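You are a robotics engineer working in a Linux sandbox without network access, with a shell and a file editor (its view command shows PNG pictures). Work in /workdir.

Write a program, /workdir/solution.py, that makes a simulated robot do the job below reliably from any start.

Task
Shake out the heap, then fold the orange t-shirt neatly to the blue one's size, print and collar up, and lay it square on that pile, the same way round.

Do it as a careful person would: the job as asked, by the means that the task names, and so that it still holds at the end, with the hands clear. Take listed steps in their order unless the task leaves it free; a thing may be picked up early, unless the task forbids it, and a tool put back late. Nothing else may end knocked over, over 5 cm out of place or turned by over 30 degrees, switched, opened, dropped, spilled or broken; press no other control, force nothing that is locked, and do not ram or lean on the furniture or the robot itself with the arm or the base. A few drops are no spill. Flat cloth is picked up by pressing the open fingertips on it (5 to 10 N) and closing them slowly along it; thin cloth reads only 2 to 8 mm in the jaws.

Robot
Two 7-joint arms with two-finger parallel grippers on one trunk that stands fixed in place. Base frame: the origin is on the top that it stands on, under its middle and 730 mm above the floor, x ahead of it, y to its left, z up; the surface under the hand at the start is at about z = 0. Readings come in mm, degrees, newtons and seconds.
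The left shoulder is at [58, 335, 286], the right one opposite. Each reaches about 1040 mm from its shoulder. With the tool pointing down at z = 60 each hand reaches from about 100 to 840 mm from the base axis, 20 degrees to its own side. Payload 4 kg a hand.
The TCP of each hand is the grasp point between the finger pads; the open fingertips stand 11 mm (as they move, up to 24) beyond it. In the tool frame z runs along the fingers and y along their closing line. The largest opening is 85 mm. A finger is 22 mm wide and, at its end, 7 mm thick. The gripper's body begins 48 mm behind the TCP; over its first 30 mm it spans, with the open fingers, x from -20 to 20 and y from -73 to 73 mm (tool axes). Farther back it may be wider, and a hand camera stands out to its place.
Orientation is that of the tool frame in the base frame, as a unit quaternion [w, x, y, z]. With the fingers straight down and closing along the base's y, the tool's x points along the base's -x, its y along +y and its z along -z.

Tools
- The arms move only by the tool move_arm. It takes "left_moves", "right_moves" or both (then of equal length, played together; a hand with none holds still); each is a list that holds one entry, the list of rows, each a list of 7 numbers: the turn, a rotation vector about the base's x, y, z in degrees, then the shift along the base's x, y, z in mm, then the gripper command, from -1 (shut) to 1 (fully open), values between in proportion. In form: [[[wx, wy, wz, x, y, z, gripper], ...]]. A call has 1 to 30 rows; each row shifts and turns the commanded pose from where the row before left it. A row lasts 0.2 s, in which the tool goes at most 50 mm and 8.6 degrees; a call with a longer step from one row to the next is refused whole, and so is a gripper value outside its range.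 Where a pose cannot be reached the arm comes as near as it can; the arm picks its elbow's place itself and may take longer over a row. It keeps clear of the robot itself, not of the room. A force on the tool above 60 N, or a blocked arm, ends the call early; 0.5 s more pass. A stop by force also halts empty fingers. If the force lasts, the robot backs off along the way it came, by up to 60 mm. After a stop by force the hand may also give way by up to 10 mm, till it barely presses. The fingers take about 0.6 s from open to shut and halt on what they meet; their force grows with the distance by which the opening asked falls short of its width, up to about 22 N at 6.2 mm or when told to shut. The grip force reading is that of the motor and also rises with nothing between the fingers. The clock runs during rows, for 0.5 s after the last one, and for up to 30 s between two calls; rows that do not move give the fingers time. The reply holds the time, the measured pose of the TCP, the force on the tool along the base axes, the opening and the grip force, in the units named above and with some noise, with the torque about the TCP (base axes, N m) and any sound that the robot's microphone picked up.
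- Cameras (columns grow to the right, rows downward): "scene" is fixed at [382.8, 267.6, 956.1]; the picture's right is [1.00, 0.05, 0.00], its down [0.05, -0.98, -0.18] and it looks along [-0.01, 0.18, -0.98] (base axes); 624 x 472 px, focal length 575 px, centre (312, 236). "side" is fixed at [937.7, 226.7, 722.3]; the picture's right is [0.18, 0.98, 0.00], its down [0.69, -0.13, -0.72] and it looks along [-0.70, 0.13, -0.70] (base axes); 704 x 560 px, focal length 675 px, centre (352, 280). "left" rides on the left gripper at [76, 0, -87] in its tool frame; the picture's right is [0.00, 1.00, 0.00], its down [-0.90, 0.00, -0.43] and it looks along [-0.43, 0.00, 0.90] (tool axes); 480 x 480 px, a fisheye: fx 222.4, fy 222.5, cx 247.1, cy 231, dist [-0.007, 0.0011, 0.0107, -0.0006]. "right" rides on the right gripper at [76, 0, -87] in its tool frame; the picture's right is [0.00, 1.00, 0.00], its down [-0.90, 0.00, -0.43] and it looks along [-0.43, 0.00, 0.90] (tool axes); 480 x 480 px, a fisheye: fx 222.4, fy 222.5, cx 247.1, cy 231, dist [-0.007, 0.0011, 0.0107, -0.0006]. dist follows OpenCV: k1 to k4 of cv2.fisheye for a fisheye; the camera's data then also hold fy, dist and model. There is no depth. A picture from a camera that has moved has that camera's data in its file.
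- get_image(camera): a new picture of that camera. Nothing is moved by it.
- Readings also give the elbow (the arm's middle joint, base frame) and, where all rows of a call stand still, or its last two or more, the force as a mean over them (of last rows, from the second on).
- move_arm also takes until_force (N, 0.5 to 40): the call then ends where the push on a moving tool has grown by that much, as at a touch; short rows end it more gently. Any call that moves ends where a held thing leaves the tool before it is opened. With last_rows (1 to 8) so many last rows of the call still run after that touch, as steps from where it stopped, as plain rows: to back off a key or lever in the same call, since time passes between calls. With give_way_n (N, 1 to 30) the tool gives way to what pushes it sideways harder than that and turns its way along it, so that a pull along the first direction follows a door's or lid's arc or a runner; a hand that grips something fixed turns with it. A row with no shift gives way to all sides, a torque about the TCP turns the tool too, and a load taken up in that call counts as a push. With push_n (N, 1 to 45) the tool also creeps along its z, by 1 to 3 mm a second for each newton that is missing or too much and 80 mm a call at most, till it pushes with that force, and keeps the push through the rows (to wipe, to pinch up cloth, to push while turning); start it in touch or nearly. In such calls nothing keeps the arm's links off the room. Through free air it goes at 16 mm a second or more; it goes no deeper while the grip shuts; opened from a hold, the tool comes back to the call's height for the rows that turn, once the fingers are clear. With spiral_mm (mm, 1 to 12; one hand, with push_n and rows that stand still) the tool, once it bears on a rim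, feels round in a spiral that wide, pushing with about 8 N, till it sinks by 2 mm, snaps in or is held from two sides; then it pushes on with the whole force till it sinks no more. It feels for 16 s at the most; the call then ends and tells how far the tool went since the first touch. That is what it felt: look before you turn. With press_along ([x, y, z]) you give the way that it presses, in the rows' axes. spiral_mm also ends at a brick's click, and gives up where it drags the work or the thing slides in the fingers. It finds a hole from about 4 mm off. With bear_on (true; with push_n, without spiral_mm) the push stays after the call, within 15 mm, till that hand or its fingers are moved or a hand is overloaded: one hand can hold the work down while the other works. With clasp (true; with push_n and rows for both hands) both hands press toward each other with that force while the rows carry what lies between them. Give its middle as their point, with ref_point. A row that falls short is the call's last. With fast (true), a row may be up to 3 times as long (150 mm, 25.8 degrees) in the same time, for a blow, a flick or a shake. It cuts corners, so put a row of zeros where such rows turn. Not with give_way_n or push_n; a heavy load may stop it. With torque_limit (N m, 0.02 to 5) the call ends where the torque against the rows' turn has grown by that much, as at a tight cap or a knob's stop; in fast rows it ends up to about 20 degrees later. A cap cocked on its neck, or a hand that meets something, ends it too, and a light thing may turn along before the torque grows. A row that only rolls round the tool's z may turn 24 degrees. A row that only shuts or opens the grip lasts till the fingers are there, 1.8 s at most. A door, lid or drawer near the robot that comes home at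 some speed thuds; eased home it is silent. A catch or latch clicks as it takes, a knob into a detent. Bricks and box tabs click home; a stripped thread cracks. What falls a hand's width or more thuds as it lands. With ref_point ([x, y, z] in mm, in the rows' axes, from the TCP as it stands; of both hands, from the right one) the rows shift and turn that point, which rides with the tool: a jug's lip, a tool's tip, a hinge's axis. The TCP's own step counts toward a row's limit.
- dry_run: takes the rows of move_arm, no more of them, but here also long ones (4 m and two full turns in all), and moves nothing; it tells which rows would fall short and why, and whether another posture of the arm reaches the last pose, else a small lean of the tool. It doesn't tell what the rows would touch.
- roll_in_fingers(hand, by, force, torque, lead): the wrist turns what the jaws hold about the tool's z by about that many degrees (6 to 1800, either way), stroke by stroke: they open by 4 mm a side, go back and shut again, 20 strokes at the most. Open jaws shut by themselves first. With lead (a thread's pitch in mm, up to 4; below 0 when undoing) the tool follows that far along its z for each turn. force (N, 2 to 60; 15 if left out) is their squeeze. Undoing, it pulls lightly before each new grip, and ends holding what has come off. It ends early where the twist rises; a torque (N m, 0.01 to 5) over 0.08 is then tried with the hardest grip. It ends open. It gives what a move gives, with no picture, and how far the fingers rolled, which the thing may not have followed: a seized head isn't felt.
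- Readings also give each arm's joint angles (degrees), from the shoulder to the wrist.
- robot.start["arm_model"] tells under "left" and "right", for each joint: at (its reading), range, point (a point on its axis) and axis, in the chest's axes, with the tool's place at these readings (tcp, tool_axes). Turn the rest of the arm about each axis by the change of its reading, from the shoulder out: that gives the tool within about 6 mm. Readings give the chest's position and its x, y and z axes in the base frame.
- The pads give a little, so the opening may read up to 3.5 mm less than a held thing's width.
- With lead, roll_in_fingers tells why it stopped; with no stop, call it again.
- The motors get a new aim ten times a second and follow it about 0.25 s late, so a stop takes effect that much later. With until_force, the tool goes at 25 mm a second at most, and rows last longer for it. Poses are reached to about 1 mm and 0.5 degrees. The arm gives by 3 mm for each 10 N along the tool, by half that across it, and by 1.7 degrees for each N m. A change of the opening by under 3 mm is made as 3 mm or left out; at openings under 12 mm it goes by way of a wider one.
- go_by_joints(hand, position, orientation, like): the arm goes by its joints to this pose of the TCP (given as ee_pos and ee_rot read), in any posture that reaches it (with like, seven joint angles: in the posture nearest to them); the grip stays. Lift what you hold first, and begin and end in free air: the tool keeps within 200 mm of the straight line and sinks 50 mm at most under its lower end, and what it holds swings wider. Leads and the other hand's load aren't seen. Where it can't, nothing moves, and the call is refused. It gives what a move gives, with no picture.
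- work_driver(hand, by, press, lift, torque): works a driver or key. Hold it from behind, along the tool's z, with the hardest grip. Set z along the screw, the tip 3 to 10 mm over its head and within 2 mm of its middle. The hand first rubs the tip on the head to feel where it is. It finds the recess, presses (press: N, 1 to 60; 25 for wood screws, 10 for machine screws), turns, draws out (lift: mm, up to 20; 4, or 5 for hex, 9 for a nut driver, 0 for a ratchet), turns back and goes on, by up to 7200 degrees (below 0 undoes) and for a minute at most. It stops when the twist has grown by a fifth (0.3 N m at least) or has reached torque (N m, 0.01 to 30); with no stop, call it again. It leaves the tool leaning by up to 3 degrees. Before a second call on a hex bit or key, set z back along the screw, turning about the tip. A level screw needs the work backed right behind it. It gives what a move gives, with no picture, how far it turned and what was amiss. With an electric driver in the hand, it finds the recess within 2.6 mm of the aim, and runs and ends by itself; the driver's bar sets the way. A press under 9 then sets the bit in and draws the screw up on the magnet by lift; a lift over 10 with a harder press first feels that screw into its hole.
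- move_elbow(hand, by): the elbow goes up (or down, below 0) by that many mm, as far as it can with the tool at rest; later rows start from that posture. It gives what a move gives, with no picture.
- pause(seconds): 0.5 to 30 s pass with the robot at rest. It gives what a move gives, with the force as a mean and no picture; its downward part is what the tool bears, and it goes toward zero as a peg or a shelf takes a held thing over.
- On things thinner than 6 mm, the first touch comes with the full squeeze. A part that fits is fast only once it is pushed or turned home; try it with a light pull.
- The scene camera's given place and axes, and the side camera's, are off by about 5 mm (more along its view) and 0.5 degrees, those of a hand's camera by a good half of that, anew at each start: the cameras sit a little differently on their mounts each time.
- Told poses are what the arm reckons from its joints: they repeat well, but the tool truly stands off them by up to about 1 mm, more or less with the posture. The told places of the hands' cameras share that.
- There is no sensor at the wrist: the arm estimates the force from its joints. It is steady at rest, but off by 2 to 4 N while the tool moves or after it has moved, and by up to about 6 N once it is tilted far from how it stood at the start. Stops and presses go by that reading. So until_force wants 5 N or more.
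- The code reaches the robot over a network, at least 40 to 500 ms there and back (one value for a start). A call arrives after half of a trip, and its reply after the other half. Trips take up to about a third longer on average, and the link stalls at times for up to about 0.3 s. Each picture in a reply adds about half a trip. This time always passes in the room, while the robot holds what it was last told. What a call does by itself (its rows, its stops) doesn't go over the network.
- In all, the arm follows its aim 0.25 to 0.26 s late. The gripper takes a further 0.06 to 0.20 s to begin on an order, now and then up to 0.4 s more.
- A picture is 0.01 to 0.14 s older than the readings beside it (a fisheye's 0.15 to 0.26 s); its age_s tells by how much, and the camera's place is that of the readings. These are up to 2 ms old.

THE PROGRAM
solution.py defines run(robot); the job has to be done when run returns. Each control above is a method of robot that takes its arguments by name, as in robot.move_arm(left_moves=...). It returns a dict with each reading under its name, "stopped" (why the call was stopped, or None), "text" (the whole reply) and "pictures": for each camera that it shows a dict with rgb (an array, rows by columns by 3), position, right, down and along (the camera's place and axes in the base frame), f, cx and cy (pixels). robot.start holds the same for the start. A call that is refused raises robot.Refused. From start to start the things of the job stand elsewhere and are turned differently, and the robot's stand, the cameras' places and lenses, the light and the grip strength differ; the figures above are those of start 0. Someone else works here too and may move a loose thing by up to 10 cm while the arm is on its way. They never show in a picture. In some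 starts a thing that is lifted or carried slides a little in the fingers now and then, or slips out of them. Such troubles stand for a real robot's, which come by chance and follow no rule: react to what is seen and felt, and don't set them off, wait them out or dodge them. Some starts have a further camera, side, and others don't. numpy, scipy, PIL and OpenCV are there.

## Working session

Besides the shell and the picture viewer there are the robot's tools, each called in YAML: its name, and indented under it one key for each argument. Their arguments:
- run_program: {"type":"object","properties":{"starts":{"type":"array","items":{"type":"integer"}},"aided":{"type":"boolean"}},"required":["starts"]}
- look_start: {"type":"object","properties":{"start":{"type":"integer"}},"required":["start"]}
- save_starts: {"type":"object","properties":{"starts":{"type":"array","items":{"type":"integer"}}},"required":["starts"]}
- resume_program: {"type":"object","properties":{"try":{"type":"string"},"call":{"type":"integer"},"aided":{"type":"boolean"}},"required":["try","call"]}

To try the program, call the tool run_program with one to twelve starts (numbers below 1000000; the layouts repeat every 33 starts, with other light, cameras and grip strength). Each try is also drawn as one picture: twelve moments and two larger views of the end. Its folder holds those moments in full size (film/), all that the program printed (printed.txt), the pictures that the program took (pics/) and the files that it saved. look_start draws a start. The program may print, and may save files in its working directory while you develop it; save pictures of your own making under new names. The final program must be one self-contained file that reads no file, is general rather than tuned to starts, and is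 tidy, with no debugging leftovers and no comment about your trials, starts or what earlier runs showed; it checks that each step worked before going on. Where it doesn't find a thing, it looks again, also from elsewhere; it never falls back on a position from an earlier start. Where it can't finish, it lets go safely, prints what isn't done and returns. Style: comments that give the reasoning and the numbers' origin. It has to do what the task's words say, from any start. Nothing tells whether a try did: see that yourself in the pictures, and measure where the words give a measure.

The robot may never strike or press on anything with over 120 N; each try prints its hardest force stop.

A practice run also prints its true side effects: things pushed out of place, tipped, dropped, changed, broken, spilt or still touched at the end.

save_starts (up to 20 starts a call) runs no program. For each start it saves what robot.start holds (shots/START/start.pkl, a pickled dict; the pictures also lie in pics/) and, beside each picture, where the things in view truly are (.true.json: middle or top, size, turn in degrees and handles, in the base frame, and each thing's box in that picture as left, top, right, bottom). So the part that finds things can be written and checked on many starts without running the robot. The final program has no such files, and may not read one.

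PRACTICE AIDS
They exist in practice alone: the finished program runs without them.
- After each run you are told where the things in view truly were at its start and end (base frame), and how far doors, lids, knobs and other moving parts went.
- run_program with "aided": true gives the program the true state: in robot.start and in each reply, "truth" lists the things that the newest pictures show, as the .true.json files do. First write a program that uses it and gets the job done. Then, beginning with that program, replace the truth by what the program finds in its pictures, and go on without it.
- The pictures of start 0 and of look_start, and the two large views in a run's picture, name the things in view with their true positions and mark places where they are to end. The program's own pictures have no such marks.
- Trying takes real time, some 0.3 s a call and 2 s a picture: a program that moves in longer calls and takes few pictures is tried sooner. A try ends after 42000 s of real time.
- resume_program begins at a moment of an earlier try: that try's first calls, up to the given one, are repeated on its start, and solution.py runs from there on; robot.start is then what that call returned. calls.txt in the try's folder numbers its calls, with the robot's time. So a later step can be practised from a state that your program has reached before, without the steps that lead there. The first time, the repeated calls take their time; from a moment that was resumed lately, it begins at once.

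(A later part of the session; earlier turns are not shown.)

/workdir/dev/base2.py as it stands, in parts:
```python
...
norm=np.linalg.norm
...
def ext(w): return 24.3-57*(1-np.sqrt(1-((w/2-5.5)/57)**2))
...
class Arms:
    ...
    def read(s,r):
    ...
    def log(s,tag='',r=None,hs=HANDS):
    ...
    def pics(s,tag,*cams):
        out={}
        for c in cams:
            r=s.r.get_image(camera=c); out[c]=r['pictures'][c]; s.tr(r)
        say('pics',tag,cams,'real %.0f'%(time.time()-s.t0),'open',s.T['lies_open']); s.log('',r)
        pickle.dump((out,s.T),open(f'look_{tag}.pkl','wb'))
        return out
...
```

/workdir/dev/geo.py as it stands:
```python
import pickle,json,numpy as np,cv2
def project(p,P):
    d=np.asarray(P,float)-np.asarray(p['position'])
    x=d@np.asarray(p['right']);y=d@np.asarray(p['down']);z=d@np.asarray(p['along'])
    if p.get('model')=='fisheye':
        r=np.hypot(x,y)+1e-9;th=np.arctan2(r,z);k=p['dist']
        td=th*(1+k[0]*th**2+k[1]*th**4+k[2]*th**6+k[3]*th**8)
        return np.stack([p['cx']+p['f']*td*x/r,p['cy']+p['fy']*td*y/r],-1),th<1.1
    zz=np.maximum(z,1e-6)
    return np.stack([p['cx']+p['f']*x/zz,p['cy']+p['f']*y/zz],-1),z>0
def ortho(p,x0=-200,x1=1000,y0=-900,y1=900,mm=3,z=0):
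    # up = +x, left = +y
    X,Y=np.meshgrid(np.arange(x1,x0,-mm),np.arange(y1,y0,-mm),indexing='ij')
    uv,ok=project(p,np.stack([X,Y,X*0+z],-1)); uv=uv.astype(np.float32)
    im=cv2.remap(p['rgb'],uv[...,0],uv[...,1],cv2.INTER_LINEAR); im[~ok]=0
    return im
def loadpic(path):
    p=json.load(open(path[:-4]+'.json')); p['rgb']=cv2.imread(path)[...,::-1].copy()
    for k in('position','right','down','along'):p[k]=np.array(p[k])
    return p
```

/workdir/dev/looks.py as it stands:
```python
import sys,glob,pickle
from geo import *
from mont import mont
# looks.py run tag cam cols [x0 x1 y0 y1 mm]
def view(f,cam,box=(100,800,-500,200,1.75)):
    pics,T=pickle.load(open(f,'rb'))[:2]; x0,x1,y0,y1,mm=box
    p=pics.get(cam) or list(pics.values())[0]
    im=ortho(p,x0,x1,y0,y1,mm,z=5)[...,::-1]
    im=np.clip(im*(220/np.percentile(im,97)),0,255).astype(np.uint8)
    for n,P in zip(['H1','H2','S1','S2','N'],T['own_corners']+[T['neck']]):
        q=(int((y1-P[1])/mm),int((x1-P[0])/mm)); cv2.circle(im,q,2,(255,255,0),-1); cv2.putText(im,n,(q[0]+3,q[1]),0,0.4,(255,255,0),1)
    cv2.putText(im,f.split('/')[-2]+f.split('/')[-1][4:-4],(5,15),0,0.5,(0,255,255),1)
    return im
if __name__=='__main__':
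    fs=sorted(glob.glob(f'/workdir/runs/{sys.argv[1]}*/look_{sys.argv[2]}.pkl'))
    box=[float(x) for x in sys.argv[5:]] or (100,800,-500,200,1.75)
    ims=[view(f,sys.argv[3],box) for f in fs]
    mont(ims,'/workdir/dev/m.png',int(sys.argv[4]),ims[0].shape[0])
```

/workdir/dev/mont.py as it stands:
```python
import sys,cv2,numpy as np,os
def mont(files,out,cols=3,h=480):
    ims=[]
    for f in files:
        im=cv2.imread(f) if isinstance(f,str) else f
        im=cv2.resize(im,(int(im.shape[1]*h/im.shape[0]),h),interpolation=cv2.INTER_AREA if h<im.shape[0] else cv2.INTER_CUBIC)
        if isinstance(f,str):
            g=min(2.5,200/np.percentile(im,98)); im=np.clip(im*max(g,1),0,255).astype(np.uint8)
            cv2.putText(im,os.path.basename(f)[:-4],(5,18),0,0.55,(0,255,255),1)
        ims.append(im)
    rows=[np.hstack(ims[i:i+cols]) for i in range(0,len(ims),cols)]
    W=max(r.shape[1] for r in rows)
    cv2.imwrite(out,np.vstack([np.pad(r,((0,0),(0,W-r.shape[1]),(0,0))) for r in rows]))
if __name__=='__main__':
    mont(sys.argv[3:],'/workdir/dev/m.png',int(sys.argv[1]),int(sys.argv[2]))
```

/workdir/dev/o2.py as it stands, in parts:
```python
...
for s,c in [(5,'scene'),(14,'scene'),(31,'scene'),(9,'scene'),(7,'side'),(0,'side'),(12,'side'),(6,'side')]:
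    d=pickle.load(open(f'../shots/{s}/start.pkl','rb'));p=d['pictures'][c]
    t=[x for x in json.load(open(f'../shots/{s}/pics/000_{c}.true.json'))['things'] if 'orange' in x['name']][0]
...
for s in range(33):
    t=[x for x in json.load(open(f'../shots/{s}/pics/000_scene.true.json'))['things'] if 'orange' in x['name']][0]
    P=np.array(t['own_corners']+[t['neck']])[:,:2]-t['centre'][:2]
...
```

```bash
cd /workdir
cd dev; cat > kin.py <<'E'
import numpy as np,pickle
from scipy.spatial.transform import Rotation as Rot
M=pickle.load(open('/workdir/shots/0/start.pkl','rb'))['arm_model']
def rod(a,t):
    K=np.array([[0,-a[2],a[1]],[a[2],0,-a[0]],[-a[1],a[0],0]]); return np.eye(3)+np.sin(t)*K+(1-np.cos(t))*K@K
def fk(h,q):
    m=M[h];R=np.eye(3);t=np.array([0,0,285.8]);ps=[];ax=[]
    for i in range(7):
        a=np.array(m['axis'][i]);a/=np.linalg.norm(a);p=np.array(m['point'][i]);ps.append(R@p+t);ax.append(R@a)
        Ri=rod(a,np.radians(q[i]-m['at'][i]));t=t+R@(p-Ri@p);R=R@Ri
    return R@m['tcp']+t,R@np.array(m['tool_axes']).T,np.array(ps),np.array(ax)
def swivel(h,q):
    p,R,ps,ax=fk(h,q);s,e,w=ps[1],ps[3],ps[5];n=(w-s)/np.linalg.norm(w-s)
    up=np.array([0,0,1.])-n*n[2];up/=np.linalg.norm(up);l=np.cross(up,n)
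    return np.degrees(np.arctan2((e-s)@l,(e-s)@up)),(e-s)@l
if __name__=='__main__':
    import re,sys
    for s in (16,5,49,9):
        L=open(f'/workdir/runs/005_start{s}/log.txt').read().split('\n');print(s)
        for a,b in zip(L,L[1:]):
            if '#q' in b:
                hs=re.findall(r'\| ([lr]) ',a);qs=[eval(x) for x in re.findall(r'\[.*?\]',b)]
                print('  ',a.split()[0],*[(h,q,np.round(swivel('left' if h=='l' else 'right',q)).tolist()) for h,q in zip(hs,qs)])
E
python3 kin.py; cat > o3.py <<'E'
from geo import *
from mont import mont
ims=[]
for s in range(33):
    d=pickle.load(open(f'../shots/{s}/start.pkl','rb'))
    t=[x for x in json.load(open(f'../shots/{s}/pics/000_scene.true.json'))['things'] if 'orange' in x['name']][0]
    y=t['centre'][1]; a=np.radians(45 if y>200 else -45 if y<-300 else 0)
    U,V=np.meshgrid(np.arange(1000,-100,-4),np.arange(450,-480,-4),indexing='ij')
    P=np.stack([U*np.cos(a)-V*np.sin(a),U*np.sin(a)+V*np.cos(a),U*0],-1)
    best=np.zeros(U.shape+(3,),np.uint8);sc=np.zeros(U.shape)-1
    for c,p in d['pictures'].items():
        uv,ok=project(p,P);uv=uv.astype(np.float32)
        im=cv2.remap(p['rgb'],uv[...,0],uv[...,1],1);im[~ok]=0
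        k=np.minimum(cv2.blur(np.ptp(im,axis=2),(5,5)),25)+{'scene':3,'side':2}.get(c,0);m=k>sc;best[m]=im[m];sc[m]=k[m]
    im=np.clip(best[...,::-1]*1.5,0,255).astype(np.uint8)
    for b in([60,330],[60,-330],[0,0]):
        u=b[0]*np.cos(a)+b[1]*np.sin(a);v=-b[0]*np.sin(a)+b[1]*np.cos(a);c=(int((450-v)/4),int((1000-u)/4))
        cv2.circle(im,c,12,(255,255,255),-1)
        if b[0]:cv2.circle(im,c,65,(0,0,255),1);cv2.circle(im,c,180,(0,255,0),1)
    cv2.putText(im,str(s),(5,20),0,0.7,(0,255,255),2);ims.append((a,s,im))
mont([i[2] for i in sorted(ims,key=lambda x:x[:2])],'m.png',8,275)
E
python3 o3.py
```

```text
16
   start ('l', [-5, 17, -39, 89, 11, 77, 144], [14.0, 61.0]) ('r', [-42, 30, -79, 83, 29, 90, 144], [-41.0, -156.0])
   neutral[12] ('l', [55, 15, 41, 92, -10, 76, 11], [-13.0, -56.0]) ('r', [41, 14, 48, 86, -11, 84, 12], [14.0, 61.0])
   down[14] ('l', [49, 58, 46, 84, -47, 58, -44], [-37.0, -143.0])
   shut[7] ('l', [49, 57, 46, 84, -46, 58, -44], [-37.0, -142.0])
   lift[13] ('l', [50, 46, 52, 20, -48, 74, -86], [-44.0, -42.0])
   lay1[19] ('l', [106, 47, 48, 108, -49, 46, -84], [-33.0, -154.0])
   look[6] ('r', [-4, 1, 21, 89, -9, 93, 94], [1.0, 3.0])
   down[13] ('r', [8, 47, 11, 93, -12, 41, 61], [7.0, 32.0])
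   shut[7] ('r', [9, 46, 11, 93, -12, 41, 61], [7.0, 32.0])
   lift[9] ('l', [85, 26, 77, 53, -22, 103, -111], [-44.0, -110.0]) ('r', [10, -3, 11, 76, 0, 91, 91], [-1.0, -4.0])
   stretch[19] ('l', [92, 18, 82, 64, -14, 97, -106], [-34.0, -104.0]) ('r', [3, -1, 19, 74, -3, 92, 106], [-1.0, -2.0])
   shake[16] ('l', [63, 34, 70, 62, -30, 67, -94], [-44.0, -127.0]) ('r', [1, 15, 16, 74, -14, 56, 108], [5.0, 20.0])
   lay[18] ('l', [119, 41, 91, 134, -56, 24, -81], [-49.0, -238.0]) ('r', [-105, 17, -89, 145, 72, 5, 40], [-22.0, -116.0])
   free[9] ('l', [117, 28, 69, 138, 9, 9, -154], [-29.0, -153.0]) ('r', [-105, 17, -89, 145, 72, 5, 40], [-22.0, -116.0])
   look[13] ('l', [144, -32, 73, 88, 27, 91, 2], [53.0, 196.0]) ('r', [-87, 27, -100, 86, 17, 96, 59], [-44.0, -171.0])
5
   start ('l', [5, 19, -30, 84, 9, 79, 143], [12.0, 51.0]) ('r', [-41, 33, -82, 84, 33, 90, 140], [-45.0, -171.0])
   neutral[12] ('l', [45, 16, 25, 85, -7, 79, 7], [-8.0, -35.0]) ('r', [36, 14, 40, 87, -9, 81, 10], [12.0, 51.0])
   down[13] ('l', [46, 56, 27, 74, -27, 55, -33], [-21.0, -78.0]) ('r', [27, 57, 23, 70, -23, 56, 37], [18.0, 64.0])
   shut[7] ('l', [46, 56, 26, 74, -27, 55, -33], [-20.0, -75.0]) ('r', [27, 56, 23, 70, -23, 56, 37], [18.0, 63.0])
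   lift[9] ('l', [79, 22, 57, 52, -12, 101, -120], [-30.0, -78.0]) ('r', [25, -4, 22, 78, 3, 90, 87], [-3.0, -11.0])
   stretch[18] ('l', [83, 15, 61, 61, -7, 97, -116], [-23.0, -71.0]) ('r', [19, -3, 29, 75, 0, 91, 99], [-3.0, -10.0])
   shake[16] ('l', [59, 31, 56, 59, -18, 66, -103], [-34.0, -98.0]) ('r', [13, 15, 30, 75, -18, 57, 108], [10.0, 39.0])
   lay[18] ('l', [115, 31, 73, 130, -10, 16, -132], [-33.0, -172.0]) ('r', [-106, 11, -92, 144, 29, 2, 78], [-14.0, -74.0])
   free[9] ('l', [119, 33, 72, 134, -13, 13, -134], [-35.0, -178.0]) ('r', [-106, 11, -92, 145, 52, 2, 55], [-14.0, -74.0])
   look[13] ('l', [143, -30, 76, 87, 25, 90, 5], [49.0, 184.0]) ('r', [-90, 20, -92, 86, 10, 94, 68], [-32.0, -130.0])
49
   start ('l', [25, 13, -18, 84, 4, 83, 136], [6.0, 24.0]) ('r', [-35, 32, -67, 82, 29, 84, 148], [-37.0, -143.0])
   neutral[12] ('l', [40, 12, 0, 84, 0, 83, 0], [0.0, 1.0]) ('r', [43, 24, 59, 85, -21, 82, 21], [26.0, 107.0])
   down[12] ('l', [38, 48, 3, 88, -3, 42, -14], [-1.0, -6.0])
   shut[7] ('l', [37, 48, 3, 88, -4, 42, -14], [-1.0, -6.0])
   lift[13] ('l', [42, 44, 4, 20, -4, 70, -22], [-1.0, -1.0])
   lay1[19] ('l', [77, 39, 3, 107, -3, 33, -53], [-1.0, -6.0])
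   look[6] ('r', [-1, 1, 23, 89, -9, 93, 94], [1.0, 3.0])
   down[13] ('r', [15, 42, 9, 104, -12, 34, 53], [5.0, 25.0])
   shut[7] ('r', [15, 42, 9, 104, -12, 34, 53], [5.0, 25.0])
   free[12] ('l', [43, 0, 20, 98, 0, 81, -4], [-0.0, -0.0])
   lift[12] ('r', [18, 9, 14, 77, -5, 48, 48], [3.0, 12.0])
   lay1[18] ('r', [43, 27, -13, 145, 41, 9, -44], [-7.0, -38.0])
   look[5] ('l', [43, 3, 16, 86, -9, 85, 42], [-1.0, -6.0])
9
   start ('l', [-6, 16, -38, 89, 10, 77, 146], [13.0, 56.0]) ('r', [-40, 18, -76, 88, 17, 87, 143], [-25.0, -107.0])
   neutral[11] ('l', [73, 21, 70, 92, -20, 81, 23], [-27.0, -115.0]) ('r', [38, 5, 24, 90, -2, 84, 3], [3.0, 13.0])
   down[12] ('l', [49, 53, 37, 88, -39, 51, 76], [-28.0, -116.0])
   shut[7] ('l', [48, 53, 37, 88, -39, 51, 76], [-28.0, -116.0])
   lift[13] ('l', [49, 46, 42, 20, -38, 73, 39], [-35.0, -35.0])
   lay1[19] ('l', [70, 32, 44, 68, -37, 63, 45], [-26.0, -87.0])
   look[5] ('r', [17, 1, 42, 88, -9, 94, 94], [1.0, 6.0])
   down[15] ('r', [39, 37, 48, 95, -31, 62, 3], [28.0, 124.0])
   shut[7] ('r', [39, 37, 48, 95, -31, 62, 3], [28.0, 124.0])
   lift[9] ('l', [67, 25, 34, 41, -5, 104, 51], [-20.0, -43.0]) ('r', [103, 13, 120, 76, -15, 95, -77], [27.0, 101.0])
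   stretch[30] ('l', [65, 8, 35, 64, 2, 95, 59], [-8.0, -27.0]) ('r', [97, 3, 126, 74, -10, 94, -63], [8.0, 29.0])
   shake[16] ('l', [49, 25, 38, 63, -5, 62, 72], [-20.0, -63.0]) ('r', [129, -22, 124, 74, 19, 57, -92], [-24.0, -86.0])
   lay[18] ('l', [23, 18, -43, 133, 76, 45, -36], [14.0, 76.0]) ('r', [59, -14, 79, 145, 11, 5, -77], [-18.0, -96.0])
   free[9] ('l', [32, 21, -41, 137, 80, 47, -48], [15.0, 84.0]) ('r', [60, -16, 80, 144, 18, 6, -83], [-21.0, -110.0])
   look[13] ('l', [-12, 7, -46, 85, -3, 84, 36], [8.0, 32.0]) ('r', [103, -50, 54, 89, 36, 110, 28], [-88.0, -248.0])
```

View /workdir/dev/m.png

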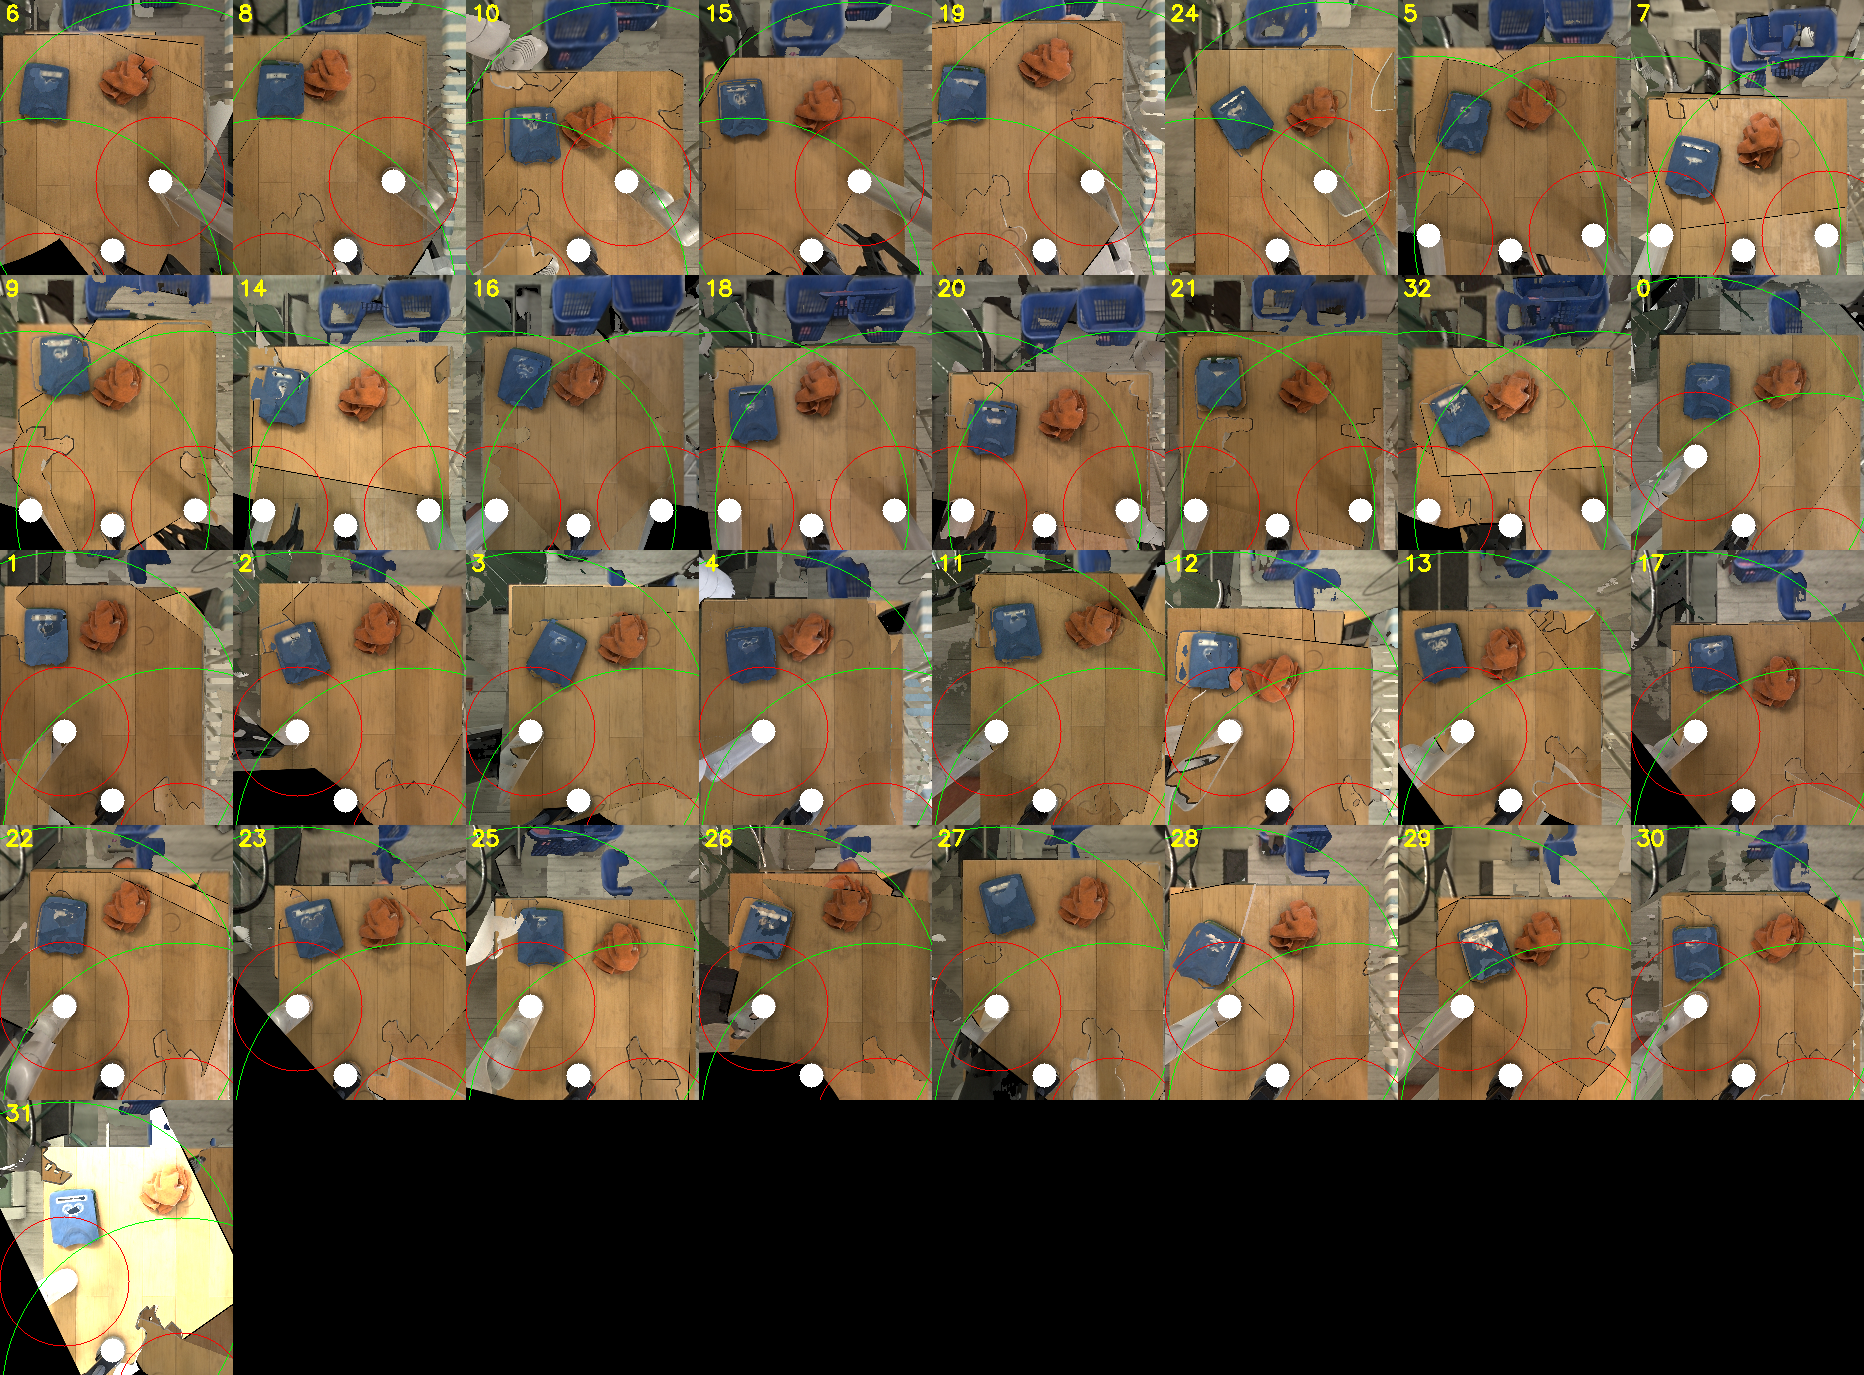

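```bash
cd /workdir/dev; cat > o4.py <<'E'
from geo import *
from mont import mont
import glob,re
D=[]
for f in glob.glob('../runs/005*/log.txt'):
    for l in open(f):
        if l.startswith('    # ['):
            v=eval(l[6:l.rindex(']')+1]);P=np.array(v[1]+[v[3]]);D.append(np.linalg.norm(P[:,None]-P,axis=2))
print(np.percentile(D,99,axis=0).round())
ims=[];st=[]
for s in range(40):
    d=pickle.load(open(f'../shots/{s}/start.pkl','rb'))
    t=[x for x in json.load(open(f'../shots/{s}/pics/000_scene.true.json'))['things'] if 'orange' in x['name']][0]
    for c in('left','right'):
        p=d['pictures'][c];im=cv2.GaussianBlur(p['rgb'].astype(np.float32),(0,0),1.0)
        def col(P):
            uv,ok=project(p,P);uv=uv[ok].astype(int).clip(0,479);return np.median(im[uv[:,1],uv[:,0]],axis=0)
        r=np.random.RandomState(0).uniform(-1,1,(300,3))
        o=col(np.array(t['centre'])+[0,0,20]+r*[35,35,0]);w=col(np.array([300,t['centre'][1]*.3,0])+r*[80,120,0])
        st.append((s,c,o,w,p))
st.sort(key=lambda x:x[3][0])
f=lambda c:np.log([c[0]/c[1],c[1]/c[2]]).round(2)
sel=st[:3]+st[-4:]+sorted(st,key=lambda x:f(x[3])[0])[-3:]+sorted(st,key=lambda x:f(x[3])[1])[:2]
for s,c,o,w,p in sel:
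    print(s,c,o.round(),f(o),w.round(),f(w))
    im=cv2.GaussianBlur(p['rgb'].astype(np.float32),(0,0),0.8)+3
    a=np.log(im[...,0]/im[...,1]);b=np.log(im[...,1]/im[...,2])
    ims.append(np.vstack([p['rgb'][:300,:,::-1],cv2.applyColorMap(np.clip(a*280,0,255).astype(np.uint8),cv2.COLORMAP_TURBO)[:300],cv2.applyColorMap(np.clip(b*280,0,255).astype(np.uint8),cv2.COLORMAP_TURBO)[:300]]))
mont(ims,'m.png',6,540)
E
python3 o4.py
```

```text
[[  0. 301. 529. 364. 435.]
 [301.   0. 360. 508. 336.]
 [529. 360.   0. 513. 266.]
 [364. 508. 513.   0. 265.]
 [435. 336. 266. 265.   0.]]
1 right [79. 42. 19.] [0.63 0.78] [81. 60. 35.] [0.29 0.54]
8 right [102.  56.  28.] [0.6 0.7] [90. 69. 41.] [0.26 0.51]
35 right [75. 38. 19.] [0.67 0.71] [95. 70. 41.] [0.31 0.52]
26 left [93. 50. 24.] [0.62 0.73] [157. 118.  79.] [0.28 0.4 ]
12 left [141.  79.  42.] [0.58 0.62] [162. 126.  84.] [0.25 0.4 ]
36 left [88. 48. 22.] [0.62 0.75] [163. 134.  96.] [0.2  0.34]
29 left [123.  63.  29.] [0.67 0.79] [166. 123.  77.] [0.3  0.47]
29 right [147.  76.  35.] [0.67 0.78] [144. 103.  60.] [0.33 0.55]
28 right [134.  70.  34.] [0.65 0.71] [125.  90.  52.] [0.34 0.55]
39 left [116.  58.  29.] [0.68 0.71] [143. 102.  66.] [0.34 0.43]
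4 left [115.  65.  37.] [0.56 0.58] [143. 114.  84.] [0.23 0.3 ]
0 left [81. 45. 24.] [0.59 0.64] [133. 109.  80.] [0.2  0.32]
```

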